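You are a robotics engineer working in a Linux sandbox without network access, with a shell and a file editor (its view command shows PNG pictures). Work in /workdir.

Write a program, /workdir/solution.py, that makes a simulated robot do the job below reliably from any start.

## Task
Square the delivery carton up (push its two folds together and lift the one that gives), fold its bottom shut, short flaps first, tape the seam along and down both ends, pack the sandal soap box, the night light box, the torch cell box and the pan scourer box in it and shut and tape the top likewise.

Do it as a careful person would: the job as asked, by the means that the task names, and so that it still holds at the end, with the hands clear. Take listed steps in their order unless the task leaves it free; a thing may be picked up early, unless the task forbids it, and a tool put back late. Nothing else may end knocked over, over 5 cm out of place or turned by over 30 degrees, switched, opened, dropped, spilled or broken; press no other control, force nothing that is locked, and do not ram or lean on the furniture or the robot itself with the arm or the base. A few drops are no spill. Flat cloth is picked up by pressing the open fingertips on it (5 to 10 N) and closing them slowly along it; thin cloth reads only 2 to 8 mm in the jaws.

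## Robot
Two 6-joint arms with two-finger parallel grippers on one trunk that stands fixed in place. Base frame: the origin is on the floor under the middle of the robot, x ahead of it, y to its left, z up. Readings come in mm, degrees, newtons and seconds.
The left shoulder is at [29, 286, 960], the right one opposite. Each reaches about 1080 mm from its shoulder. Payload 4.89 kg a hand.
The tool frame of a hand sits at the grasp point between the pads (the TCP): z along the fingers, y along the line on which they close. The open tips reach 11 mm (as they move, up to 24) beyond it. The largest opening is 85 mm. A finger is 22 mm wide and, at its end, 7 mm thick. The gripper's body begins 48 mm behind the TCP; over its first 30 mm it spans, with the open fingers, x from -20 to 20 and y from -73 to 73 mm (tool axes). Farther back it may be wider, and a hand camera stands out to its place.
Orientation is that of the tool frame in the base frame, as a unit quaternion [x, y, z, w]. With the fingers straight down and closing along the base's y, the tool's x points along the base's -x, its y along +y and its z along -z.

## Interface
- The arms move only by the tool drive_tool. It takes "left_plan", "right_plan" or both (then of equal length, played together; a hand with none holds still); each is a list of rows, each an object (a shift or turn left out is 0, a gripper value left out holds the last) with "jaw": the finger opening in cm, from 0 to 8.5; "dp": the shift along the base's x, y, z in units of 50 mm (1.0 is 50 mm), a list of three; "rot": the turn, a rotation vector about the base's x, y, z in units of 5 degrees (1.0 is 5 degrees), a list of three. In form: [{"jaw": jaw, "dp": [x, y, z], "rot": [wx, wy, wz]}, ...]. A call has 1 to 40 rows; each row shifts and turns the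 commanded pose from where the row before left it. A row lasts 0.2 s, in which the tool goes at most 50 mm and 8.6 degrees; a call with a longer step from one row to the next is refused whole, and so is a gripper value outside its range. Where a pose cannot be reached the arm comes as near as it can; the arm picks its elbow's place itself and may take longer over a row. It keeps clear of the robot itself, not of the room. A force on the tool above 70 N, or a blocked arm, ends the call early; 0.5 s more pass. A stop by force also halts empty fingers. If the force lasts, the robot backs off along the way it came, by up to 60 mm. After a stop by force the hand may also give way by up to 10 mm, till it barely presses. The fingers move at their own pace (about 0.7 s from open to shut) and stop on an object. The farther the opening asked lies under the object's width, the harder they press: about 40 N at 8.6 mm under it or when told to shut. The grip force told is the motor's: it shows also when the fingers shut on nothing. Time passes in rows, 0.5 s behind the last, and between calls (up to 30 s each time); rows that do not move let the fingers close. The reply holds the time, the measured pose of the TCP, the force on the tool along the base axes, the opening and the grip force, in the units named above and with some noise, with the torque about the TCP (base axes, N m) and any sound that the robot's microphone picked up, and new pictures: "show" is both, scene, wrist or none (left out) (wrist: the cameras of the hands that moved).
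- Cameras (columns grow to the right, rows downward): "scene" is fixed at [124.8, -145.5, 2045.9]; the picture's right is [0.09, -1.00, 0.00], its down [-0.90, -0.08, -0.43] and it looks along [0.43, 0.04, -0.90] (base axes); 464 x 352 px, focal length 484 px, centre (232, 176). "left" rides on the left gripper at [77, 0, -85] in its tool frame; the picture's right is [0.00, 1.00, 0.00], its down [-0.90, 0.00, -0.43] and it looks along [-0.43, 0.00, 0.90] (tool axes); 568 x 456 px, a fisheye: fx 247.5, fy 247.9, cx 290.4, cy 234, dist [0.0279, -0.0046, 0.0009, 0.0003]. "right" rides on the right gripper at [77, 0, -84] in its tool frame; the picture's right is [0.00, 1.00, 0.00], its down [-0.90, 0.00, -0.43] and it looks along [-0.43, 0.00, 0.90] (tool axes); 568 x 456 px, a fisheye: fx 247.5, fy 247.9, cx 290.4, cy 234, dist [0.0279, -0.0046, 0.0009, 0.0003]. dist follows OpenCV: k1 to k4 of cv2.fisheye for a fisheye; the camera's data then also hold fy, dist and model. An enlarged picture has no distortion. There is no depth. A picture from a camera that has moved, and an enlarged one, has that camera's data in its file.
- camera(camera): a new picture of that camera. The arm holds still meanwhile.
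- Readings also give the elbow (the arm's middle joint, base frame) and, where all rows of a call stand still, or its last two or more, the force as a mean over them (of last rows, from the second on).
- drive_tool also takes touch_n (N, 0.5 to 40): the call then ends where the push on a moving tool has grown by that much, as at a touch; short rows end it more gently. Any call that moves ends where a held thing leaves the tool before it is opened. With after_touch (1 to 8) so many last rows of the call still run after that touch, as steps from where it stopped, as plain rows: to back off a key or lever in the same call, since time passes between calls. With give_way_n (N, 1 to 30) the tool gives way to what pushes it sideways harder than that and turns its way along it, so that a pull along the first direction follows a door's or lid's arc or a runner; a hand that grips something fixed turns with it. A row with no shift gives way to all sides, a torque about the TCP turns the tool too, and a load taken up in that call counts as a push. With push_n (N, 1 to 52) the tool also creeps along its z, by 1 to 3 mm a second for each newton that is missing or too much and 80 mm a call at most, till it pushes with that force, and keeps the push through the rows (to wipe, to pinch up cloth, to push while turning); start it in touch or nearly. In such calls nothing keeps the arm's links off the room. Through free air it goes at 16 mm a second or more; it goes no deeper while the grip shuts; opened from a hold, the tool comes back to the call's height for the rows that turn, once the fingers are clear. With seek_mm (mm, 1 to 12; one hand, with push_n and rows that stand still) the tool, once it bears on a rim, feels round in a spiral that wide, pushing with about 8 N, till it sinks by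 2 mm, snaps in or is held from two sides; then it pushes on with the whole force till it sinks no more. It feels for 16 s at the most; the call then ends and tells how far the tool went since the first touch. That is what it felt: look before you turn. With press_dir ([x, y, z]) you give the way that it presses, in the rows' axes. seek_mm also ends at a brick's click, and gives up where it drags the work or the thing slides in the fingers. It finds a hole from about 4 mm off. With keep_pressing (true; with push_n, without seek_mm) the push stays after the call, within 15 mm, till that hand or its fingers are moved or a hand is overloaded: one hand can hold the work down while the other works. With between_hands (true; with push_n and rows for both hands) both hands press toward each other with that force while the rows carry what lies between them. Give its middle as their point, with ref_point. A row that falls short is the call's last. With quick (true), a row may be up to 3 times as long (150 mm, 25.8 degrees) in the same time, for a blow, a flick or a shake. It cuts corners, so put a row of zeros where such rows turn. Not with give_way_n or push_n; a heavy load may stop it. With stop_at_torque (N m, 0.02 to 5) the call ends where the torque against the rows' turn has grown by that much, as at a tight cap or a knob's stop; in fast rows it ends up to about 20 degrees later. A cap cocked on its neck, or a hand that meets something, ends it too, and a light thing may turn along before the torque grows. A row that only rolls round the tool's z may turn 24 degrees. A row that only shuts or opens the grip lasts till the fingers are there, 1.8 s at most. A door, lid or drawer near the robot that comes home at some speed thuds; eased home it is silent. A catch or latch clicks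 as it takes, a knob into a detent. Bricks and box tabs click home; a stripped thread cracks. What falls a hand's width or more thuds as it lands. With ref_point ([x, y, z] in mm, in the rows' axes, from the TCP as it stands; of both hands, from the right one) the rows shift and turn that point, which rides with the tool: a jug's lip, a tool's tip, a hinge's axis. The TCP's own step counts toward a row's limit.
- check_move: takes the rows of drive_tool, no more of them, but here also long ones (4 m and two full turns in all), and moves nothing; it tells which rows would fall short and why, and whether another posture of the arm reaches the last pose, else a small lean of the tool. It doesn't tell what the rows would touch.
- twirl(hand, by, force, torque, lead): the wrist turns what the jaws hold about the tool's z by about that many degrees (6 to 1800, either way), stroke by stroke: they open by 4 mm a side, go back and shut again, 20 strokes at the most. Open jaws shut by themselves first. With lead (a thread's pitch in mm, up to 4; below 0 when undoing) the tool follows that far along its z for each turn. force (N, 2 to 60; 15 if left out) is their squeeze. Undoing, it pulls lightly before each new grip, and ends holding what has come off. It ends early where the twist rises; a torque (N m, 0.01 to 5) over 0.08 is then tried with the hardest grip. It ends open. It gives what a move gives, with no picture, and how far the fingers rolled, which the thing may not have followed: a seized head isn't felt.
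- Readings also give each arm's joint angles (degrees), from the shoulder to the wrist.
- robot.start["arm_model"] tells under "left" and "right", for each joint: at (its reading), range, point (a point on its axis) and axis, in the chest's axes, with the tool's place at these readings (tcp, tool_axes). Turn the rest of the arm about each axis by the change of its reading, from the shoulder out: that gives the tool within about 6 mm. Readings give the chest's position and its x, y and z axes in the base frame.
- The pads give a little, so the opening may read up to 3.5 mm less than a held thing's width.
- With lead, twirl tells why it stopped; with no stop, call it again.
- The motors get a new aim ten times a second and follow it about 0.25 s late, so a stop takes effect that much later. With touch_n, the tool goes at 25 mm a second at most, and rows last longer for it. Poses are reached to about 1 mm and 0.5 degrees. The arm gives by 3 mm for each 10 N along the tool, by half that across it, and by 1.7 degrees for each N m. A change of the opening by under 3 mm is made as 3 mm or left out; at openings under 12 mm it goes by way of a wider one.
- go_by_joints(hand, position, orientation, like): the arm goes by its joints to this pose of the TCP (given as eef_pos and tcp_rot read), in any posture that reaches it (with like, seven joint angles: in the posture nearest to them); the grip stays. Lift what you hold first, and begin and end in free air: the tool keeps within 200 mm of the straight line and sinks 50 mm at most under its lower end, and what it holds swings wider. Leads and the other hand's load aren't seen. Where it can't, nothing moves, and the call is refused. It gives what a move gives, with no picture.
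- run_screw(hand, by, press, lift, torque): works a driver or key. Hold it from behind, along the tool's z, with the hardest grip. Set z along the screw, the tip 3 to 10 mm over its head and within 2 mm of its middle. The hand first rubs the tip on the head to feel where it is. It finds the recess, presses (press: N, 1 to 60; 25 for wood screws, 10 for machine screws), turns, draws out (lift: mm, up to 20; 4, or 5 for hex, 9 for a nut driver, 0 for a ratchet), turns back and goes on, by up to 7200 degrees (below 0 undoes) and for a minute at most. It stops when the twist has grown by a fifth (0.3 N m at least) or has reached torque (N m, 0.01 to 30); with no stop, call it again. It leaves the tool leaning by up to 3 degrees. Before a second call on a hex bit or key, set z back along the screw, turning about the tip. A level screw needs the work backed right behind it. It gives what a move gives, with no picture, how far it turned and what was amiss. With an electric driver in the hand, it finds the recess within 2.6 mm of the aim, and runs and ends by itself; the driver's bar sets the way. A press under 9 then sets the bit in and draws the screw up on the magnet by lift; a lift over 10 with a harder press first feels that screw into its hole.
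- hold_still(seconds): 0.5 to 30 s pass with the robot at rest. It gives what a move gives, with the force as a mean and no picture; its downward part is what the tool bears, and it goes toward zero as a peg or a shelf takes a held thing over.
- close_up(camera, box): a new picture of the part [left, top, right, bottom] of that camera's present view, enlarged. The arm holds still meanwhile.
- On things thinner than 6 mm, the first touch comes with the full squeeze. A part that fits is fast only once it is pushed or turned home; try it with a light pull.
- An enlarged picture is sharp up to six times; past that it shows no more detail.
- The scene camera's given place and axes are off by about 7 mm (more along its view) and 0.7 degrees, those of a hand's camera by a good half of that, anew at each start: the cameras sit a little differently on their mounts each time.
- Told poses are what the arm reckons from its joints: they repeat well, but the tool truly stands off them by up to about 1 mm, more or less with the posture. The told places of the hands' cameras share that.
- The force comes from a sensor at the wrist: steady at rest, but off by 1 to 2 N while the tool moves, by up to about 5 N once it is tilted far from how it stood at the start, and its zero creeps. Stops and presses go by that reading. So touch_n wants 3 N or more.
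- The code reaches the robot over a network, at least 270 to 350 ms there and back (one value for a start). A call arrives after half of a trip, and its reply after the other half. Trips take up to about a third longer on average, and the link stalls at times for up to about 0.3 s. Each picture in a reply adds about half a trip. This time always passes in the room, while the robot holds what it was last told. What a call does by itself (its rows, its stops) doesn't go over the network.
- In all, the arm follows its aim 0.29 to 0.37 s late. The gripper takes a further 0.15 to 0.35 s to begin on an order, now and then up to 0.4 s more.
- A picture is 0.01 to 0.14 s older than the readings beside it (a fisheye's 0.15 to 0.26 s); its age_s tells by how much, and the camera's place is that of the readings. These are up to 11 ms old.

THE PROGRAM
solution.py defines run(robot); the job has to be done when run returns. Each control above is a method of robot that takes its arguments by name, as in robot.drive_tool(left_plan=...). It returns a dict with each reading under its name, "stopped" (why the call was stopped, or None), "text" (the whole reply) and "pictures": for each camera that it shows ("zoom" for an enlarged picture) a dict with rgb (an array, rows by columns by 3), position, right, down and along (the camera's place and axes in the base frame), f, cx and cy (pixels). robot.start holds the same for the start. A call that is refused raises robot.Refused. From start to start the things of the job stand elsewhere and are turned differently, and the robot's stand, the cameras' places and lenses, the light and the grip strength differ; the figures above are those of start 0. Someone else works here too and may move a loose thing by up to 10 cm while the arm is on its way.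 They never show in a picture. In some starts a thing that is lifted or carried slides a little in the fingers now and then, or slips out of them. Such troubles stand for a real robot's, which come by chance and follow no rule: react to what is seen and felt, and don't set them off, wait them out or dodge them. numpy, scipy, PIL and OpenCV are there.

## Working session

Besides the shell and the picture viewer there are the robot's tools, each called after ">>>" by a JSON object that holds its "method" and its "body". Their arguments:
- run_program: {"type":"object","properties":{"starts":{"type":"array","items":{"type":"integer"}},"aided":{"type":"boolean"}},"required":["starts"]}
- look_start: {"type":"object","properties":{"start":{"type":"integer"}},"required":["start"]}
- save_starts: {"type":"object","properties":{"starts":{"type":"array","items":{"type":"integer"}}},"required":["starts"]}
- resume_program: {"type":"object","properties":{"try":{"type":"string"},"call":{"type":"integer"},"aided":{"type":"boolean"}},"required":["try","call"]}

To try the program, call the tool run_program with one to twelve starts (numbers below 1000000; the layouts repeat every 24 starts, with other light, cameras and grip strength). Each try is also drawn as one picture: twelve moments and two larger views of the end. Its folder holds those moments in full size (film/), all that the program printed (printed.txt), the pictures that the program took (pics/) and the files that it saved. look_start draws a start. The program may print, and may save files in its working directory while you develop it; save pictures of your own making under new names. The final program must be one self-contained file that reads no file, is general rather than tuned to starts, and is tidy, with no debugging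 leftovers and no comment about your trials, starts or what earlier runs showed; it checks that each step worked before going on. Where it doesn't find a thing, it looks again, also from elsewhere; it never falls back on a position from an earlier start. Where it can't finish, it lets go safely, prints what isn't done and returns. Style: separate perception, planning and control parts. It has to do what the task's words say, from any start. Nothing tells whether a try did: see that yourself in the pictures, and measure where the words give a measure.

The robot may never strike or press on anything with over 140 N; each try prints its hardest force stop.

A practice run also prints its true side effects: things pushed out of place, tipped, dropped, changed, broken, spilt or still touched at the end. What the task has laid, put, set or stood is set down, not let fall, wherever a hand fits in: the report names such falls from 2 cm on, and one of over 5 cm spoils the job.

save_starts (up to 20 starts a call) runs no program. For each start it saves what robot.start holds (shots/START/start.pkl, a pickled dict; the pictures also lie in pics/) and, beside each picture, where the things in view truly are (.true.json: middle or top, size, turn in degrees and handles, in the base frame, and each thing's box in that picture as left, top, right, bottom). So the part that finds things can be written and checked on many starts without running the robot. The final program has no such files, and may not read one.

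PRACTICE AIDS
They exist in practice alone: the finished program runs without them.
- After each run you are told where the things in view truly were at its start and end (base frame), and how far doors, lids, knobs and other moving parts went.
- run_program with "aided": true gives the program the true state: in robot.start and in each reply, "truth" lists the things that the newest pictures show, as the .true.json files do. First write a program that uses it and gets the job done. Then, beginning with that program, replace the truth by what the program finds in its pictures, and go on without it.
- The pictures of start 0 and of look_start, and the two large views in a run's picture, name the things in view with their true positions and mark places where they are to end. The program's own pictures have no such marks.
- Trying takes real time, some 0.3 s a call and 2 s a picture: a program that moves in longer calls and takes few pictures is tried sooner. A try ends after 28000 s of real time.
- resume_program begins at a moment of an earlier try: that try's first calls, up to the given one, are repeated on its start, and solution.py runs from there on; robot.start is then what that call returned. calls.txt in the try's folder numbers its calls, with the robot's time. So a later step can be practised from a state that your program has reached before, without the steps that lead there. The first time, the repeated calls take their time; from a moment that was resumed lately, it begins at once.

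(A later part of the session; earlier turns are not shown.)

>>> {"method": "run_program", "body": {"starts": [84,85,86,87,88,89,90,91,92,93,94,95]}}

```text
start 84: the program ran to its end; ended at 296 s after 138 calls; force stops 0; side effects: none; picture: runs/060_start84/film.png
truly, at the start (base frame, mm): delivery carton middle [794.0, -150.0, 742.0], turned -90.0 degrees; sandal soap box middle [948.0, 150.0, 760.0], turned 94.0 degrees; delivery carton inside top [749.0, -150.0, 818.0], turned -90.0 degrees; night light box middle [870.0, 141.0, 762.0], turned 89.0 degrees; torch cell box middle [792.0, 148.0, 758.0], turned 93.0 degrees; pan scourer box middle [714.0, 139.0, 763.0], turned 88.0 degrees; delivery carton back bottom flap middle [705.0, -300.0, 751.0], turned to 0.0 degrees (shut 90.0, open 0.0); delivery carton front bottom flap middle [705.0, -150.0, 742.0], turned to 0.0 degrees (shut 90.0, open 0.0); delivery carton back wall middle [794.0, -300.0, 751.0], turned to 178.0 degrees (shut 90.0, open 0.0); delivery carton left bottom flap middle [709.0, -115.0, 748.0], turned to 0.0 degrees (shut 90.0, open 0.0); delivery carton left wall middle [794.0, -115.0, 748.0], turned to 2.0 degrees (shut 90.0, open 0.0); picking tray middle [831.0, 145.0, 747.0], turned 91.0 degrees; delivery carton back top flap middle [883.0, -299.0, 751.0], turned to 0.0 degrees (shut 90.0, open 0.0); delivery carton front top flap middle [883.0, -149.0, 742.0], turned to 0.0 degrees (shut 90.0, open 0.0); delivery carton left top flap middle [879.0, -114.0, 748.0], turned to 0.0 degrees (shut 90.0, open 0.0)
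truly, at the end (base frame, mm): sandal soap box middle [948.0, 150.0, 760.0], turned 94.0 degrees; delivery carton inside top [749.0, -150.0, 818.0], turned -90.0 degrees; night light box middle [870.0, 141.0, 762.0], turned 89.0 degrees; torch cell box middle [792.0, 148.0, 758.0], turned 93.0 degrees; pan scourer box middle [714.0, 139.0, 763.0], turned 88.0 degrees
truly, parts that move: delivery carton back bottom flap turns from 90 (shut) to 0 (open) degrees: 0 at the start, 0 to 0 on the way, 0 at the end; delivery carton front bottom flap turns from 90 (shut) to 0 (open) degrees: 0 at the start, 0 to 0 on the way, 0 at the end; delivery carton back wall turns from 90 (shut) to 0 (open) degrees: 178 at the start, 178 to 178 on the way, 178 at the end; delivery carton left bottom flap turns from 90 (shut) to 0 (open) degrees: 0 at the start, 0 to 0 on the way, 0 at the end; delivery carton left wall turns from 90 (shut) to 0 (open) degrees: 2 at the start, 2 to 2 on the way, 2 at the end; delivery carton back top flap turns from 90 (shut) to 0 (open) degrees: 0 at the start, 0 to 0 on the way, 0 at the end; delivery carton front top flap turns from 90 (shut) to 0 (open) degrees: 0 at the start, 0 to 0 on the way, 0 at the end; delivery carton left top flap turns from 90 (shut) to 0 (open) degrees: 0 at the start, 0 to 0 on the way, 0 at the end
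Could not find the things: not to be seen: carton
Could not find the things: not to be seen: carton
Could not find the things: not to be seen: carton
Could not find the things: not to be seen: carton
Not done: find the things; make the tape gun ready; square the carton up; stand the carton up; fold the bottom shut; tape the bottom; lay the carton on its side; set the

start 85: the program ran to its end; ended at 801 s after 246 calls; force stops 0; side effects: none; picture: runs/060_start85/film.png
truly, at the start (base frame, mm): sandal soap box middle [502.0, 198.0, 760.0], turned 172.0 degrees; delivery carton inside top [368.0, -333.0, 818.0], turned 3.0 degrees; night light box middle [495.0, 120.0, 762.0], turned 167.0 degrees; torch cell box middle [472.0, 45.0, 758.0], turned 171.0 degrees; pan scourer box middle [465.0, -33.0, 763.0], turned 166.0 degrees; red tape gun middle [432.0, -586.0, 769.0], turned 17.0 degrees; picking tray middle [483.0, 83.0, 747.0], turned 169.0 degrees; delivery carton back bottom flap middle [520.0, -370.0, 751.0], turned to 0.0 degrees (shut 90.0, open 0.0); delivery carton front bottom flap middle [371.0, -377.0, 742.0], turned to 0.0 degrees (shut 90.0, open 0.0); delivery carton left bottom flap middle [335.0, -375.0, 748.0], turned to 0.0 degrees (shut 90.0, open 0.0); delivery carton back top flap middle [512.0, -192.0, 751.0], turned to 0.0 degrees (shut 90.0, open 0.0); delivery carton back wall middle [516.0, -281.0, 751.0], turned to 178.0 degrees (shut 90.0, open 0.0); carton leaflet middle [745.0, -292.0, 873.0], turned -91.0 degrees; delivery carton left wall middle [331.0, -290.0, 748.0], turned to 2.0 degrees (shut 90.0, open 0.0); delivery carton front top flap middle [362.0, -199.0, 742.0], turned to 0.0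 degrees (shut 90.0, open 0.0); delivery carton left top flap middle [327.0, -205.0, 748.0], turned to 0.0 degrees (shut 90.0, open 0.0)
truly, at the end (base frame, mm): sandal soap box middle [502.0, 198.0, 760.0], turned 172.0 degrees; night light box middle [495.0, 120.0, 762.0], turned 167.0 degrees; torch cell box middle [472.0, 45.0, 758.0], turned 171.0 degrees; pan scourer box middle [463.0, -39.0, 763.0], turned 174.0 degrees; delivery carton right wall middle [426.0, -378.0, 819.0], turned to 89.9 degrees (shut 90.0, open 0.0); delivery carton back wall middle [426.0, -267.0, 895.0], turned to 90.1 degrees (shut 90.0, open 0.0); delivery carton right top flap middle [511.0, -378.0, 818.0], turned to -0.0 degrees (shut 90.0, open 0.0); red tape gun middle [435.0, -586.0, 769.0], turned 16.0 degrees; delivery carton back top flap middle [515.0, -266.0, 895.0], turned to 1.3 degrees (shut 90.0, open 0.0); delivery carton back bottom flap middle [375.0, -267.0, 857.0], turned to 90.6 degrees (shut 90.0, open 0.0)
truly, parts that move: delivery carton back bottom flap turns from 90 (shut) to 0 (open) degrees: 0 at the start, 0 to 90.7 on the way, 90.6 at the end; delivery carton front bottom flap turns from 90 (shut) to 0 (open) degrees: 0 at the start, 0 to 90.5 on the way, 90.4 at the end; delivery carton left bottom flap turns from 90 (shut) to 0 (open) degrees: 0 at the start, 0 to 158 on the way, 94.8 at the end; delivery carton back top flap turns from 90 (shut) to 0 (open) degrees: 0 at the start, -0.1 to 3.3 on the way, 1.3 at the end; delivery carton back wall turns from 90 (shut) to 0 (open) degrees: 178 at the start, 45 to 178 on the way, 90.1 at the end; delivery carton left wall turns from 90 (shut) to 0 (open) degrees: 2 at the start, 2 to 135 on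 the way, 89.9 at the end; delivery carton front top flap turns from 90 (shut) to 0 (open) degrees: 0 at the start, 0 to 12 on the way, 0.3 at the end; delivery carton left top flap turns from 90 (shut) to 0 (open) degrees: 0 at the start, 0 to 0.4 on the way, 0.3 at the end
Could not set the carton on its bottom: a hand met something beside the carton
Could not set the carton on its bottom: a hand met something beside the carton
Could not set the carton on its bottom: a hand met something beside the carton
Could not set the carton on its bottom: a hand met something beside the carton
Not done: set the carton on its bottom; open the top; pack the torch cell box; pack the sandal soap box; pack the night light box; pack the pan scourer box; fold the top

start 86: the program ran to its end; ended at 1040 s after 315 calls; force stops 0; side effects: none; picture: runs/060_start86/film.png
truly, at the start (base frame, mm): delivery carton middle [624.0, -208.0, 742.0], turned -65.0 degrees; sandal soap box middle [756.0, 229.0, 760.0], turned 139.0 degrees; delivery carton inside top [583.0, -227.0, 818.0], turned -65.0 degrees; night light box middle [708.0, 167.0, 762.0], turned 134.0 degrees; torch cell box middle [648.0, 116.0, 758.0], turned 138.0 degrees; pan scourer box middle [600.0, 54.0, 763.0], turned 133.0 degrees; picking tray middle [678.0, 142.0, 747.0], turned 136.0 degrees; delivery carton back bottom flap middle [608.0, -382.0, 751.0], turned to 0.0 degrees (shut 90.0, open 0.0); delivery carton back wall middle [688.0, -344.0, 751.0], turned to 178.0 degrees (shut 90.0, open 0.0); delivery carton back top flap middle [768.0, -305.0, 751.0], turned to 0.0 degrees (shut 90.0, open 0.0); red tape gun middle [632.0, -628.0, 769.0], turned 11.0 degrees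; delivery carton front bottom flap middle [544.0, -246.0, 742.0], turned to 0.0 degrees (shut 90.0, open 0.0); delivery carton left bottom flap middle [532.0, -213.0, 748.0], turned to 0.0 degrees (shut 90.0, open 0.0); delivery carton left wall middle [609.0, -176.0, 748.0], turned to 2.0 degrees (shut 90.0, open 0.0); delivery carton front top flap middle [704.0, -170.0, 742.0], turned to 0.0 degrees (shut 90.0, open 0.0); delivery carton left top flap middle [685.0, -140.0, 748.0], turned to 0.0 degrees (shut 90.0, open 0.0)
truly, at the end (base frame, mm): delivery carton middle [652.0, -191.0, 792.0], turned -51.0 degrees
truly, parts that move: delivery carton back bottom flap turns from 90 (shut) to 0 (open) degrees: 0 at the start, 0 to 90.6 on the way, 90 at the end; delivery carton back wall turns from 90 (shut) to 0 (open) degrees: 178 at the start, 45 to 178 on the way, 89.3 at the end; delivery carton back top flap turns from 90 (shut) to 0 (open) degrees: 0 at the start, -43.5 to 90.3 on the way, 90.2 at the end; delivery carton front bottom flap turns from 90 (shut) to 0 (open) degrees: 0 at the start, 0 to 90.4 on the way, 90 at the end; delivery carton left bottom flap turns from 90 (shut) to 0 (open) degrees: 0 at the start, 0 to 158.4 on the way, 89.7 at the end; delivery carton left wall turns from 90 (shut) to 0 (open) degrees: 2 at the start, 2 to 135 on the way, 90.7 at the end; delivery carton front top flap turns from 90 (shut) to 0 (open) degrees: 0 at the start, -37.7 to 90.3 on the way, 90.3 at the end; delivery carton left top flap turns from 90 (shut) to 0 (open) degrees: 0 at the start, 0 to 140.7 on the way, 90 at the end
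The carton is packed and taped.

start 87: the program ran to its end; ended at 1402 s after 435 calls; force stops 0; side effects: tape gun on the floor; picture: runs/060_start87/film.png
truly, at the start (base frame, mm): delivery carton middle [431.0, -146.0, 742.0], turned -93.0 degrees; sandal soap box middle [414.0, 113.0, 760.0], turned -70.0 degrees; delivery carton inside top [387.0, -144.0, 818.0], turned -93.0 degrees; night light box middle [486.0, 143.0, 762.0], turned -75.0 degrees; torch cell box middle [563.0, 158.0, 758.0], turned -71.0 degrees; pan scourer box middle [636.0, 188.0, 763.0], turned -76.0 degrees; carton leaflet middle [767.0, -260.0, 873.0], turned -100.0 degrees; picking tray middle [525.0, 151.0, 747.0], turned -73.0 degrees; delivery carton back top flap middle [513.0, -300.0, 751.0], turned to 0.0 degrees (shut 90.0, open 0.0); delivery carton front top flap middle [520.0, -150.0, 742.0], turned to 0.0 degrees (shut 90.0, open 0.0); delivery carton left top flap middle [518.0, -115.0, 748.0], turned to 0.0 degrees (shut 90.0, open 0.0); delivery carton back wall middle [424.0, -295.0, 751.0], turned to 178.0 degrees (shut 90.0, open 0.0); delivery carton left wall middle [433.0, -111.0, 748.0], turned to 2.0 degrees (shut 90.0, open 0.0); delivery carton back bottom flap middle [336.0, -291.0, 751.0], turned to 0.0 degrees (shut 90.0, open 0.0); red tape gun middle [438.0, -504.0, 769.0], turned 10.0 degrees; delivery carton front bottom flap middle [343.0, -141.0, 742.0], turned to 0.0 degrees (shut 90.0, open 0.0)
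truly, at the end (base frame, mm): delivery carton middle [533.0, -169.0, 792.0], turned -40.0 degrees
truly, parts that move: delivery carton back top flap turns from 90 (shut) to 0 (open) degrees: 0 at the start, -44 to 90.3 on the way, 90.2 at the end; delivery carton front top flap turns from 90 (shut) to 0 (open) degrees: 0 at the start, -37.1 to 90.3 on the way, 90.3 at the end; delivery carton left top flap turns from 90 (shut) to 0 (open) degrees: 0 at the start, 0 to 141 on the way, 90 at the end; delivery carton back wall turns from 90 (shut) to 0 (open) degrees: 178 at the start, 45 to 178 on the way, 89.2 at the end; delivery carton left wall turns from 90 (shut) to 0 (open) degrees: 2 at the start, 2 to 135 on the way, 90.8 at the end; delivery carton back bottom flap turns from 90 (shut) to 0 (open) degrees: 0 at the start, 0 to 90.5 on the way, 90 at the end; delivery carton front bottom flap turns from 90 (shut) to 0 (open) degrees: 0 at the start, 0 to 90.5 on the way, 90 at the end; delivery carton left bottom flap turns from 90 (shut) to 0 (open) degrees: 0 at the start, 0 to 143.9 on the way, 89.7 at the end
Could not tape the top: what the right hand held has slipped out
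Could not tape the top: the tape gun has fallen out of sight
Could not tape the top: the tape gun has fallen out of sight
Could not tape the top: the tape gun has fallen out of sight
Could not tape the top: the tape gun has fallen out of sight
Not done: tape the top; put the tape gun back; clear the hands

start 88: the program ran to its end; ended at 1241 s after 375 calls; force stops 0; side effects: none; picture: runs/060_start88/film.png
truly, at the start (base frame, mm): sandal soap box middle [732.0, -6.0, 760.0], turned 42.0 degrees; delivery carton inside top [780.0, -185.0, 818.0], turned -59.0 degrees; night light box middle [677.0, 50.0, 762.0], turned 37.0 degrees; torch cell box middle [634.0, 115.0, 758.0], turned 41.0 degrees; pan scourer box middle [578.0, 171.0, 763.0], turned 36.0 degrees; picking tray middle [655.0, 83.0, 747.0], turned 39.0 degrees; delivery carton back bottom flap middle [818.0, -337.0, 751.0], turned to 0.0 degrees (shut 90.0, open 0.0); delivery carton front bottom flap middle [742.0, -208.0, 742.0], turned to 0.0 degrees (shut 90.0, open 0.0); delivery carton left bottom flap middle [727.0, -176.0, 748.0], turned to 0.0 degrees (shut 90.0, open 0.0); delivery carton back wall middle [895.0, -291.0, 751.0], turned to 178.0 degrees (shut 90.0, open 0.0); delivery carton left wall middle [800.0, -132.0, 748.0], turned to 2.0 degrees (shut 90.0, open 0.0)
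truly, at the end (base frame, mm): delivery carton middle [794.0, -202.0, 792.0], turned -40.0 degrees
truly, parts that move: delivery carton back bottom flap turns from 90 (shut) to 0 (open) degrees: 0 at the start, 0 to 90.4 on the way, 90 at the end; delivery carton front bottom flap turns from 90 (shut) to 0 (open) degrees: 0 at the start, 0 to 90.4 on the way, 90 at the end; delivery carton left bottom flap turns from 90 (shut) to 0 (open) degrees: 0 at the start, 0 to 151.2 on the way, 89.7 at the end; delivery carton back wall turns from 90 (shut) to 0 (open) degrees: 178 at the start, 45 to 178 on the way, 90.1 at the end; delivery carton left wall turns from 90 (shut) to 0 (open) degrees: 2 at the start, 2 to 135 on the way, 89.9 at the end; delivery carton back top flap turns from 90 (shut) to 0 (open) degrees: 0 at the start, -44.1 to 90.3 on the way, 90.3 at the end; delivery carton front top flap turns from 90 (shut) to 0 (open) degrees: 0 at the start, -37.1 to 90.4 on the way, 90.4 at the end; delivery carton left top flap turns from 90 (shut) to 0 (open) degrees: 0 at the start, 0 to 151.2 on the way, 91.6 at the end
The carton is packed and taped.

start 89: the program ran to its end; ended at 1124 s after 343 calls; force stops 0; side effects: none; picture: runs/060_start89/film.png
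truly, at the start (base frame, mm): delivery carton middle [410.0, -218.0, 742.0], turned -97.0 degrees; sandal soap box middle [411.0, 32.0, 760.0], turned -51.0 degrees; delivery carton inside top [366.0, -212.0, 818.0], turned -97.0 degrees; night light box middle [470.0, 84.0, 762.0], turned -56.0 degrees; torch cell box middle [538.0, 123.0, 758.0], turned -52.0 degrees; pan scourer box middle [597.0, 175.0, 763.0], turned -57.0 degrees; delivery carton back top flap middle [479.0, -378.0, 751.0], turned to 0.0 degrees (shut 90.0, open 0.0); picking tray middle [504.0, 104.0, 747.0], turned -54.0 degrees; carton leaflet middle [786.0, -281.0, 873.0], turned -91.0 degrees; delivery carton back wall middle [391.0, -367.0, 751.0], turned to 178.0 degrees (shut 90.0, open 0.0); delivery carton front top flap middle [499.0, -230.0, 742.0], turned to 0.0 degrees (shut 90.0, open 0.0); red tape gun middle [464.0, -641.0, 769.0], turned -16.0 degrees; delivery carton left top flap middle [499.0, -194.0, 748.0], turned to 0.0 degrees (shut 90.0, open 0.0); delivery carton left wall middle [415.0, -183.0, 748.0], turned to 2.0 degrees (shut 90.0, open 0.0); delivery carton back bottom flap middle [303.0, -355.0, 751.0], turned to 0.0 degrees (shut 90.0, open 0.0); delivery carton front bottom flap middle [322.0, -207.0, 742.0], turned to 0.0 degrees (shut 90.0, open 0.0)
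truly, at the end (base frame, mm): delivery carton middle [568.0, -220.0, 792.0], turned -51.0 degrees; red tape gun middle [463.0, -641.0, 769.0], turned -15.0 degrees; delivery carton right top flap middle [555.0, -325.0, 839.0], turned to 90.0 degrees (shut 90.0, open 0.0); delivery carton back top flap middle [478.0, -292.0, 843.0], turned to 90.3 degrees (shut 90.0, open 0.0)
truly, parts that move: delivery carton back top flap turns from 90 (shut) to 0 (open) degrees: 0 at the start, -37.8 to 90.3 on the way, 90.3 at the end; delivery carton back wall turns from 90 (shut) to 0 (open) degrees: 178 at the start, 45 to 178 on the way, 89.8 at the end; delivery carton front top flap turns from 90 (shut) to 0 (open) degrees: 0 at the start, -42.8 to 90.3 on the way, 90.3 at the end; delivery carton left top flap turns from 90 (shut) to 0 (open) degrees: 0 at the start, 0 to 139.6 on the way, 90 at the end; delivery carton left wall turns from 90 (shut) to 0 (open) degrees: 2 at the start, 2 to 135 on the way, 90.2 at the end; delivery carton back bottom flap turns from 90 (shut) to 0 (open) degrees: 0 at the start, 0 to 90.5 on the way, 90 at the end; delivery carton front bottom flap turns from 90 (shut) to 0 (open) degrees: 0 at the start, 0 to 90.4 on the way, 90 at the end; delivery carton left bottom flap turns from 90 (shut) to 0 (open) degrees: 0 at the start, 0 to 151.1 on the way, 89.7 at the end
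The carton is packed and taped.

start 90: the program ran to its end; ended at 1103 s after 325 calls; force stops 0; side effects: none; picture: runs/060_start90/film.png
truly, at the start (base frame, mm): delivery carton middle [718.0, -165.0, 742.0], turned -54.0 degrees; sandal soap box middle [830.0, 127.0, 760.0], turned 88.0 degrees; delivery carton inside top [682.0, -191.0, 818.0], turned -54.0 degrees; night light box middle [751.0, 126.0, 762.0], turned 83.0 degrees; torch cell box middle [674.0, 140.0, 758.0], turned 87.0 degrees; pan scourer box middle [596.0, 139.0, 763.0], turned 82.0 degrees; delivery carton left bottom flap middle [629.0, -187.0, 748.0], turned to 0.0 degrees (shut 90.0, open 0.0); delivery carton front bottom flap middle [646.0, -217.0, 742.0], turned to 0.0 degrees (shut 90.0, open 0.0); delivery carton back bottom flap middle [735.0, -338.0, 751.0], turned to 0.0 degrees (shut 90.0, open 0.0); delivery carton left wall middle [697.0, -136.0, 748.0], turned to 2.0 degrees (shut 90.0, open 0.0); delivery carton back wall middle [807.0, -285.0, 751.0], turned to 178.0 degrees (shut 90.0, open 0.0); picking tray middle [713.0, 133.0, 747.0], turned 85.0 degrees; delivery carton left top flap middle [765.0, -86.0, 748.0], turned to 0.0 degrees (shut 90.0, open 0.0); delivery carton front top flap middle [789.0, -112.0, 742.0], turned to 0.0 degrees (shut 90.0, open 0.0); delivery carton back top flap middle [878.0, -233.0, 751.0], turned to 0.0 degrees (shut 90.0, open 0.0)
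truly, at the end (base frame, mm): delivery carton middle [746.0, -120.0, 792.0], turned -40.0 degrees
truly, parts that move: delivery carton left bottom flap turns from 90 (shut) to 0 (open) degrees: 0 at the start, 0 to 153.3 on the way, 89.7 at the end; delivery carton front bottom flap turns from 90 (shut) to 0 (open) degrees: 0 at the start, 0 to 90.4 on the way, 90 at the end; delivery carton back bottom flap turns from 90 (shut) to 0 (open) degrees: 0 at the start, 0 to 90.5 on the way, 90 at the end; delivery carton left wall turns from 90 (shut) to 0 (open) degrees: 2 at the start, 2 to 135 on the way, 90.8 at the end; delivery carton back wall turns from 90 (shut) to 0 (open) degrees: 178 at the start, 45 to 178 on the way, 89.2 at the end; delivery carton left top flap turns from 90 (shut) to 0 (open) degrees: 0 at the start, 0 to 141 on the way, 90 at the end; delivery carton front top flap turns from 90 (shut) to 0 (open) degrees: 0 at the start, -44.6 to 90.3 on the way, 90.3 at the end; delivery carton back top flap turns from 90 (shut) to 0 (open) degrees: 0 at the start, -37.1 to 90.3 on the way, 90.2 at the end
Could not pack the sandal soap box: what the left hand held has slipped out
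The carton is packed and taped.

start 91: the program ran to its end; ended at 1238 s after 361 calls; force stops 0; side effects: none; picture: runs/060_start91/film.png
truly, at the start (base frame, mm): delivery carton middle [785.0, -168.0, 742.0], turned -64.0 degrees; sandal soap box middle [590.0, -36.0, 760.0], turned 15.0 degrees; delivery carton inside top [745.0, -188.0, 818.0], turned -64.0 degrees; night light box middle [566.0, 39.0, 762.0], turned 10.0 degrees; torch cell box middle [558.0, 117.0, 758.0], turned 14.0 degrees; pan scourer box middle [534.0, 192.0, 763.0], turned 9.0 degrees; picking tray middle [562.0, 78.0, 747.0], turned 12.0 degrees; delivery carton back bottom flap middle [771.0, -342.0, 751.0], turned to 0.0 degrees (shut 90.0, open 0.0); delivery carton back wall middle [851.0, -303.0, 751.0], turned to 178.0 degrees (shut 90.0, open 0.0); delivery carton front bottom flap middle [705.0, -207.0, 742.0], turned to 0.0 degrees (shut 90.0, open 0.0); delivery carton left bottom flap middle [693.0, -174.0, 748.0], turned to 0.0 degrees (shut 90.0, open 0.0); delivery carton back top flap middle [931.0, -264.0, 751.0], turned to 0.0 degrees (shut 90.0, open 0.0); delivery carton left wall middle [770.0, -137.0, 748.0], turned to 2.0 degrees (shut 90.0, open 0.0)
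truly, at the end (base frame, mm): delivery carton middle [761.0, -158.0, 792.0], turned -30.0 degrees
truly, parts that move: delivery carton back bottom flap turns from 90 (shut) to 0 (open) degrees: 0 at the start, 0 to 90.5 on the way, 90 at the end; delivery carton back wall turns from 90 (shut) to 0 (open) degrees: 178 at the start, 45 to 178 on the way, 90.3 at the end; delivery carton front bottom flap turns from 90 (shut) to 0 (open) degrees: 0 at the start, 0 to 90.5 on the way, 90 at the end; delivery carton left bottom flap turns from 90 (shut) to 0 (open) degrees: 0 at the start, 0 to 153.1 on the way, 89.7 at the end; delivery carton back top flap turns from 90 (shut) to 0 (open) degrees: 0 at the start, -43.3 to 90.3 on the way, 90.2 at the end; delivery carton left wall turns from 90 (shut) to 0 (open) degrees: 2 at the start, 2 to 135 on the way, 89.7 at the end; delivery carton left top flap turns from 90 (shut) to 0 (open) degrees: 0 at the start, 0 to 140.4 on the way, 90 at the end; delivery carton front top flap turns from 90 (shut) to 0 (open) degrees: 0 at the start, -37.2 to 90.3 on the way, 90.3 at the end
The carton is packed and taped.

start 92: the program ran to its end; ended at 1173 s after 355 calls; force stops 0; side effects: none; picture: runs/060_start92/film.png
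truly, at the start (base frame, mm): delivery carton middle [462.0, -214.0, 742.0], turned -102.0 degrees; sandal soap box middle [607.0, 41.0, 760.0], turned 43.0 degrees; delivery carton inside top [418.0, -205.0, 818.0], turned -102.0 degrees; night light box middle [551.0, 96.0, 762.0], turned 38.0 degrees; torch cell box middle [507.0, 161.0, 758.0], turned 42.0 degrees; pan scourer box middle [451.0, 216.0, 763.0], turned 37.0 degrees; delivery carton left top flap middle [552.0, -196.0, 748.0], turned to 0.0 degrees (shut 90.0, open 0.0); delivery carton left wall middle [469.0, -179.0, 748.0], turned to 2.0 degrees (shut 90.0, open 0.0); delivery carton front top flap middle [549.0, -232.0, 742.0], turned to 0.0 degrees (shut 90.0, open 0.0); delivery carton back top flap middle [519.0, -378.0, 751.0], turned to 0.0 degrees (shut 90.0, open 0.0); delivery carton back wall middle [432.0, -361.0, 751.0], turned to 178.0 degrees (shut 90.0, open 0.0); picking tray middle [529.0, 128.0, 747.0], turned 40.0 degrees; delivery carton left bottom flap middle [386.0, -162.0, 748.0], turned to 0.0 degrees (shut 90.0, open 0.0); delivery carton front bottom flap middle [375.0, -196.0, 742.0], turned to 0.0 degrees (shut 90.0, open 0.0); delivery carton right wall middle [425.0, -395.0, 744.0], turned to 2.0 degrees (shut 90.0, open 0.0); delivery carton back bottom flap middle [345.0, -343.0, 751.0], turned to 0.0 degrees (shut 90.0, open 0.0)
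truly, at the end (base frame, mm): delivery carton middle [571.0, -209.0, 792.0], turned -50.0 degrees; red tape gun middle [469.0, -655.0, 769.0], turned -4.0 degrees; delivery carton back top flap middle [483.0, -283.0, 843.0], turned to 90.2 degrees (shut 90.0, open 0.0); delivery carton right top flap middle [560.0, -315.0, 839.0], turned to 90.0 degrees (shut 90.0, open 0.0)
truly, parts that move: delivery carton left top flap turns from 90 (shut) to 0 (open) degrees: 0 at the start, 0 to 140.3 on the way, 90 at the end; delivery carton left wall turns from 90 (shut) to 0 (open) degrees: 2 at the start, 2 to 135 on the way, 89.9 at the end; delivery carton front top flap turns from 90 (shut) to 0 (open) degrees: 0 at the start, -37.7 to 90.3 on the way, 90.3 at the end; delivery carton back top flap turns from 90 (shut) to 0 (open) degrees: 0 at the start, -44.2 to 90.3 on the way, 90.2 at the end; delivery carton back wall turns from 90 (shut) to 0 (open) degrees: 178 at the start, 45 to 178 on the way, 90.1 at the end; delivery carton left bottom flap turns from 90 (shut) to 0 (open) degrees: 0 at the start, 0 to 148.1 on the way, 89.7 at the end; delivery carton front bottom flap turns from 90 (shut) to 0 (open) degrees: 0 at the start, 0 to 90.4 on the way, 90 at the end; delivery carton right wall turns from 90 (shut) to 0 (open) degrees: 2 at the start, 2 to 135 on the way, 89.9 at the end
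The carton is packed and taped.

start 93: the program ran to its end; ended at 1085 s after 339 calls; force stops 0; side effects: none; picture: runs/060_start93/film.png
truly, at the start (base frame, mm): sandal soap box middle [731.0, -13.0, 760.0], turned -26.0 degrees; delivery carton inside top [644.0, -164.0, 818.0], turned -128.0 degrees; night light box middle [762.0, 59.0, 762.0], turned -31.0 degrees; torch cell box middle [807.0, 123.0, 758.0], turned -27.0 degrees; pan scourer box middle [839.0, 195.0, 763.0], turned -32.0 degrees; delivery carton back top flap middle [658.0, -364.0, 751.0], turned to 0.0 degrees (shut 90.0, open 0.0); delivery carton back wall middle [588.0, -309.0, 751.0], turned to 178.0 degrees (shut 90.0, open 0.0); delivery carton back bottom flap middle [517.0, -255.0, 751.0], turned to 0.0 degrees (shut 90.0, open 0.0); red tape gun middle [495.0, -583.0, 769.0], turned 3.0 degrees; delivery carton front top flap middle [750.0, -245.0, 742.0], turned to 0.0 degrees (shut 90.0, open 0.0); carton leaflet middle [936.0, -373.0, 873.0], turned -114.0 degrees; delivery carton left top flap middle [768.0, -215.0, 748.0], turned to 0.0 degrees (shut 90.0, open 0.0); delivery carton left wall middle [701.0, -163.0, 748.0], turned to 2.0 degrees (shut 90.0, open 0.0); delivery carton front bottom flap middle [609.0, -136.0, 742.0], turned to 0.0 degrees (shut 90.0, open 0.0); picking tray middle [785.0, 91.0, 747.0], turned -29.0 degrees; delivery carton left bottom flap middle [634.0, -111.0, 748.0], turned to 0.0 degrees (shut 90.0, open 0.0)
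truly, at the end (base frame, mm): delivery carton middle [650.0, -145.0, 792.0], turned -39.0 degrees; red tape gun middle [493.0, -581.0, 769.0], turned 4.0 degrees
truly, parts that move: delivery carton back top flap turns from 90 (shut) to 0 (open) degrees: 0 at the start, -43.3 to 90.3 on the way, 90.2 at the end; delivery carton back wall turns from 90 (shut) to 0 (open) degrees: 178 at the start, 45 to 178 on the way, 89.2 at the end; delivery carton back bottom flap turns from 90 (shut) to 0 (open) degrees: 0 at the start, 0 to 90.5 on the way, 90 at the end; delivery carton front top flap turns from 90 (shut) to 0 (open) degrees: 0 at the start, -38.1 to 90.3 on the way, 90.3 at the end; delivery carton left top flap turns from 90 (shut) to 0 (open) degrees: 0 at the start, 0 to 141 on the way, 90 at the end; delivery carton left wall turns from 90 (shut) to 0 (open) degrees: 2 at the start, 2 to 135 on the way, 90.8 at the end; delivery carton front bottom flap turns from 90 (shut) to 0 (open) degrees: 0 at the start, 0 to 90.4 on the way, 90 at the end; delivery carton left bottom flap turns from 90 (shut) to 0 (open) degrees: 0 at the start, 0 to 153.3 on the way, 89.7 at the end
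The carton is packed and taped.

start 94: the program ran to its end; ended at 1223 s after 351 calls; force stops 0; side effects: none; picture: runs/060_start94/film.png
truly, at the start (base frame, mm): delivery carton middle [802.0, -177.0, 742.0], turned -75.0 degrees; sandal soap box middle [861.0, 182.0, 760.0], turned 103.0 degrees; delivery carton inside top [759.0, -188.0, 818.0], turned -75.0 degrees; night light box middle [786.0, 161.0, 762.0], turned 98.0 degrees; torch cell box middle [707.0, 156.0, 758.0], turned 102.0 degrees; pan scourer box middle [632.0, 135.0, 763.0], turned 97.0 degrees; picking tray middle [746.0, 159.0, 747.0], turned 100.0 degrees; delivery carton back bottom flap middle [754.0, -345.0, 751.0], turned to 0.0 degrees (shut 90.0, open 0.0); delivery carton front bottom flap middle [716.0, -200.0, 742.0], turned to 0.0 degrees (shut 90.0, open 0.0); delivery carton left bottom flap middle [711.0, -165.0, 748.0], turned to 0.0 degrees (shut 90.0, open 0.0); delivery carton back wall middle [840.0, -322.0, 751.0], turned to 178.0 degrees (shut 90.0, open 0.0); delivery carton left wall middle [793.0, -143.0, 748.0], turned to 2.0 degrees (shut 90.0, open 0.0); delivery carton back top flap middle [926.0, -299.0, 751.0], turned to 0.0 degrees (shut 90.0, open 0.0); delivery carton front top flap middle [888.0, -154.0, 742.0], turned to 0.0 degrees (shut 90.0, open 0.0); delivery carton left top flap middle [875.0, -121.0, 748.0], turned to 0.0 degrees (shut 90.0, open 0.0)
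truly, at the end (base frame, mm): delivery carton middle [773.0, -50.0, 792.0], turned -40.0 degrees
truly, parts that move: delivery carton back bottom flap turns from 90 (shut) to 0 (open) degrees: 0 at the start, 0 to 90.5 on the way, 90 at the end; delivery carton front bottom flap turns from 90 (shut) to 0 (open) degrees: 0 at the start, 0 to 90.5 on the way, 90 at the end; delivery carton left bottom flap turns from 90 (shut) to 0 (open) degrees: 0 at the start, 0 to 152.3 on the way, 89.7 at the end; delivery carton back wall turns from 90 (shut) to 0 (open) degrees: 178 at the start, 45 to 178 on the way, 90 at the end; delivery carton left wall turns from 90 (shut) to 0 (open) degrees: 2 at the start, 2 to 135 on the way, 90 at the end; delivery carton back top flap turns from 90 (shut) to 0 (open) degrees: 0 at the start, -43.5 to 90.3 on the way, 90.2 at the end; delivery carton front top flap turns from 90 (shut) to 0 (open) degrees: 0 at the start, -39.1 to 90.3 on the way, 90.3 at the end; delivery carton left top flap turns from 90 (shut) to 0 (open) degrees: 0 at the start, 0 to 140.5 on the way, 90 at the end
The carton is packed and taped.

start 95: the program ran to its end; ended at 1252 s after 381 calls; force stops 0; side effects: none; picture: runs/060_start95/film.png
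truly, at the start (base frame, mm): delivery carton middle [596.0, -126.0, 742.0], turned -112.0 degrees; sandal soap box middle [809.0, 107.0, 760.0], turned 91.0 degrees; delivery carton inside top [554.0, -109.0, 818.0], turned -112.0 degrees; night light box middle [731.0, 101.0, 762.0], turned 86.0 degrees; torch cell box middle [653.0, 111.0, 758.0], turned 90.0 degrees; pan scourer box middle [575.0, 105.0, 763.0], turned 85.0 degrees; picking tray middle [692.0, 106.0, 747.0], turned 88.0 degrees; delivery carton back top flap middle [623.0, -298.0, 751.0], turned to 0.0 degrees (shut 90.0, open 0.0); delivery carton back wall middle [541.0, -265.0, 751.0], turned to 178.0 degrees (shut 90.0, open 0.0); delivery carton front top flap middle [678.0, -159.0, 742.0], turned to 0.0 degrees (shut 90.0, open 0.0); delivery carton left top flap middle [688.0, -125.0, 748.0], turned to 0.0 degrees (shut 90.0, open 0.0); delivery carton back bottom flap middle [458.0, -232.0, 751.0], turned to 0.0 degrees (shut 90.0, open 0.0); delivery carton left wall middle [609.0, -93.0, 748.0], turned to 2.0 degrees (shut 90.0, open 0.0); delivery carton front bottom flap middle [513.0, -93.0, 742.0], turned to 0.0 degrees (shut 90.0, open 0.0); delivery carton left bottom flap middle [530.0, -62.0, 748.0], turned to 0.0 degrees (shut 90.0, open 0.0); carton leaflet middle [891.0, -335.0, 873.0], turned -108.0 degrees
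truly, at the end (base frame, mm): delivery carton middle [616.0, -168.0, 792.0], turned -51.0 degrees; red tape gun middle [507.0, -618.0, 769.0], turned 5.0 degrees
truly, parts that move: delivery carton back top flap turns from 90 (shut) to 0 (open) degrees: 0 at the start, -43.6 to 90.3 on the way, 90.3 at the end; delivery carton back wall turns from 90 (shut) to 0 (open) degrees: 178 at the start, 45 to 178 on the way, 90.2 at the end; delivery carton front top flap turns from 90 (shut) to 0 (open) degrees: 0 at the start, -38.2 to 90.4 on the way, 90.4 at the end; delivery carton left top flap turns from 90 (shut) to 0 (open) degrees: 0 at the start, 0 to 151.2 on the way, 91.6 at the end; delivery carton back bottom flap turns from 90 (shut) to 0 (open) degrees: 0 at the start, 0 to 90.5 on the way, 90 at the end; delivery carton left wall turns from 90 (shut) to 0 (open) degrees: 2 at the start, 2 to 135 on the way, 89.7 at the end; delivery carton front bottom flap turns from 90 (shut) to 0 (open) degrees: 0 at the start, 0 to 90.4 on the way, 90.1 at the end; delivery carton left bottom flap turns from 90 (shut) to 0 (open) degrees: 0 at the start, 0 to 152.2 on the way, 89.7 at the end
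Could not tape the top: what the right hand held has slipped out
The carton is packed and taped.
```

```bash
cd /workdir && ls runs | tail -15 && ls runs/060_start84 runs/060_start84/pics | head -60 && cat runs/060_start84/printed.txt && cat runs/060_start84/log.txt | head -60
```

```text
057_start72
058_start33
059_start33
060_start84
060_start85
060_start86
060_start87
060_start88
060_start89
060_start90
060_start91
060_start92
060_start93
060_start94
060_start95
runs/060_start84:
calls.txt
film
film.png
log.txt
pics
printed.txt
solution.py
state.json

runs/060_start84/pics:
000_left.json
000_left.png
000_right.json
000_right.png
000_scene.json
000_scene.png
004_left.json
004_left.png
005_right.json
005_right.png
007_left.json
007_left.png
009_right.json
009_right.png
012_left.json
012_left.png
013_right.json
013_right.png
014_scene.json
014_scene.png
017_left.json
017_left.png
018_right.json
018_right.png
020_left.json
020_left.png
022_right.json
022_right.png
025_left.json
025_left.png
026_right.json
026_right.png
027_scene.json
027_scene.png
030_left.json
030_left.png
031_right.json
031_right.png
033_left.json
033_left.png
035_right.json
035_right.png
038_left.json
038_left.png
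039_right.json
039_right.png
040_scene.json
040_scene.png
048_left.json
Could not find the things: not to be seen: carton
Could not find the things: not to be seen: carton
Could not find the things: not to be seen: carton
Could not find the things: not to be seen: carton
Not done: find the things; make the tape gun ready; square the carton up; stand the carton up; fold the bottom shut; tape the bottom; lay the carton on its side; set the 
== 0 find the things (call 0, t 0)
  1 t3 find_things:1905 r9 L[ 559.7  324.1 1149.7] F[-0.1  0.1 -0.1] w85/0 R[ 560.4 -265.2 1150.3] F[-0.1  0.3 -0.1] w85/0 
  2 t5 survey_views:1769 r7 L[ 560.2  120.2 1150.1] F[0.  0.5 0. ] w85/0 R[ 560.1 -439.9 1150.5] F[-0.1  0.6  0. ] w85/0 
  3 cam left
  4 cam right
  5 t10 survey_views:1769 r14 L[ 579.5    0.3 1090.3] F[-0.1  0.3  0.4] w85/0 R[ 580.1 -339.6 1089.9] F[ 0.  -0.5  0.2] w85/0 
  6 cam left
  7 cam right
  8 t17 survey_views:1769 r26 L[ 579.4    0.2 1090.7] F[-0.5  0.3  0.3] w85/0 R[ 579.8 -358.9 1090.5] F[ 0.2  0.5 -0.2] w85/0 
  9 cam left
  10 cam right
  11 cam scene
    discover carton False None 
  12 t25 survey_views:1769 r12 L[ 560.    39.8 1210.7] F[ 0.  -0.2  0.1] w85/0 R[ 560.4 -519.4 1210.5] F[0.1 0.5 0.1] w85/0 
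  13 cam left
  14 cam right
  15 t30 survey_views:1769 r14 L[ 579.9  -79.6 1150.5] F[-0.5  0.1  0.5] w85/0 R[ 581.  -418.8 1150. ] F[ 0.2 -0.3  0.4] w85/0 
  16 cam left
  17 cam right
  18 t37 survey_views:1769 r26 L[ 579.6  -79.7 1150.4] F[ 0.1 -0.1  0.1] w85/0 R[ 580.7 -438.3 1150. ] F[0.2 0.4 0.4] w85/0 
  19 cam left
  20 cam right
  21 cam scene
    discover carton False None 
  22 t46 survey_views:1769 r12 L[ 470.   210.  1150.3] F[ 0.3 -0.2  0.3] w85/0 R[ 470.5 -348.  1150.3] F[ 0.4 -0.4  0.3] w85/0 
  23 cam left
  24 cam right
  25 t51 survey_views:1769 r14 L[ 489.8   90.2 1090.2] F[-0.1  0.5  0.2] w85/0 R[ 490.2 -248.7 1090.2] F[0.1 0.1 0.5] w85/0 
  26 cam left
  27 cam right
  28 t59 survey_views:1769 r26 L[ 489.8   90.3 1090.5] F[0.1 0.  0.1] w85/0 R[ 490.3 -267.8 1090.5] F[-0.1  0.8  0.4] w85/0 
  29 cam left
  30 cam right
  31 cam scene
    discover carton False None 
PRINT Could not find the things: not to be seen: carton
  32 t68 note_fall:1745 r0 L[ 489.8   90.3 1090.6] F[ 0.1 -0.1  0.2] w85/0 R[ 490.3 -267.8 1090.5] F[-0.2  0.7  0.2] w85/0 
  33 t70 back_off:1874 r4 L[ 489.7   90.6 1110.5] F[ 0.1 -0.3  0. ] w85/0 R[ 490.5 -267.7 1110.7] F[ 0.4  0.3 -0.4] w85/0 
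  34 t73 back_off:1874 r5 L[ 489.8   90.1 1150.3] F[ 0.1 -0.2  0.1] w85/0 R[ 490.3 -268.  1149.8] F[ 0.1 -0.2  0.2] w85/0 
== 0 find the things (call 34, t 73)
  35 t75 find_things:1905 r2 L[ 489.7   90.1 1149.2] F[ 0.3 -0.1  0.2] w85/0 R[ 490.4 -268.  1149.7] F[ 0.2 -0.2  0.2] w85/0 
  36 t78 survey_views:1769 r12 L[ 559.7  119.6 1149.5] F[ 0.1 -0.1  0.4] w85/0 R[ 560.6 -439.4 1150.1] F[-0.3  0.3  0.3] w85/0 
  37 cam left
  38 cam right
  39 t83 survey_views:1769 r14 L[ 579.9   -0.3 1089.5] F[ 0.2 -0.1  0.4] w85/0 R[ 580.8 -339.3 1089.9] F[-0.1  0.   0.3] w85/0 
  40 cam left
  41 cam right
  42 t90 survey_views:1769 r26 L[ 579.8   -0.4 1089.8] F[ 0.3 -0.5  0.7] w85/0 R[ 580.4 -359.1 1090.4] F[0.6 0.7 0.2] w85/0 
  43 cam left
  44 cam right
  45 cam scene
    discover carton False None 
  46 t98 survey_views:1769 r12 L[ 560.4   39.2 1209.9] F[ 0.4 -0.5 -0.1] w85/0 R[ 561.  -519.1 1210.1] F[-0.5  0.4  0.1] w85/0 
  47 cam left
  48 cam right
  49 t103 survey_views:1769 r14 L[ 580.1  -80.7 1149.3] F[ 0.2 -0.3  0.6] w85/0 R[ 580.7 -418.6 1149.9] F[ 0.  -0.5  0.5] w85/0 
  50 cam left
  51 cam right
  52 t110 survey_views:1769 r26 L[ 579.9  -80.6 1149.6] F[ 0.3 -0.3  0.5] w85/0 R[ 580.4 -438.2 1149.8] F[0.2 0.5 0.1] w85/0 
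  53 cam left
```

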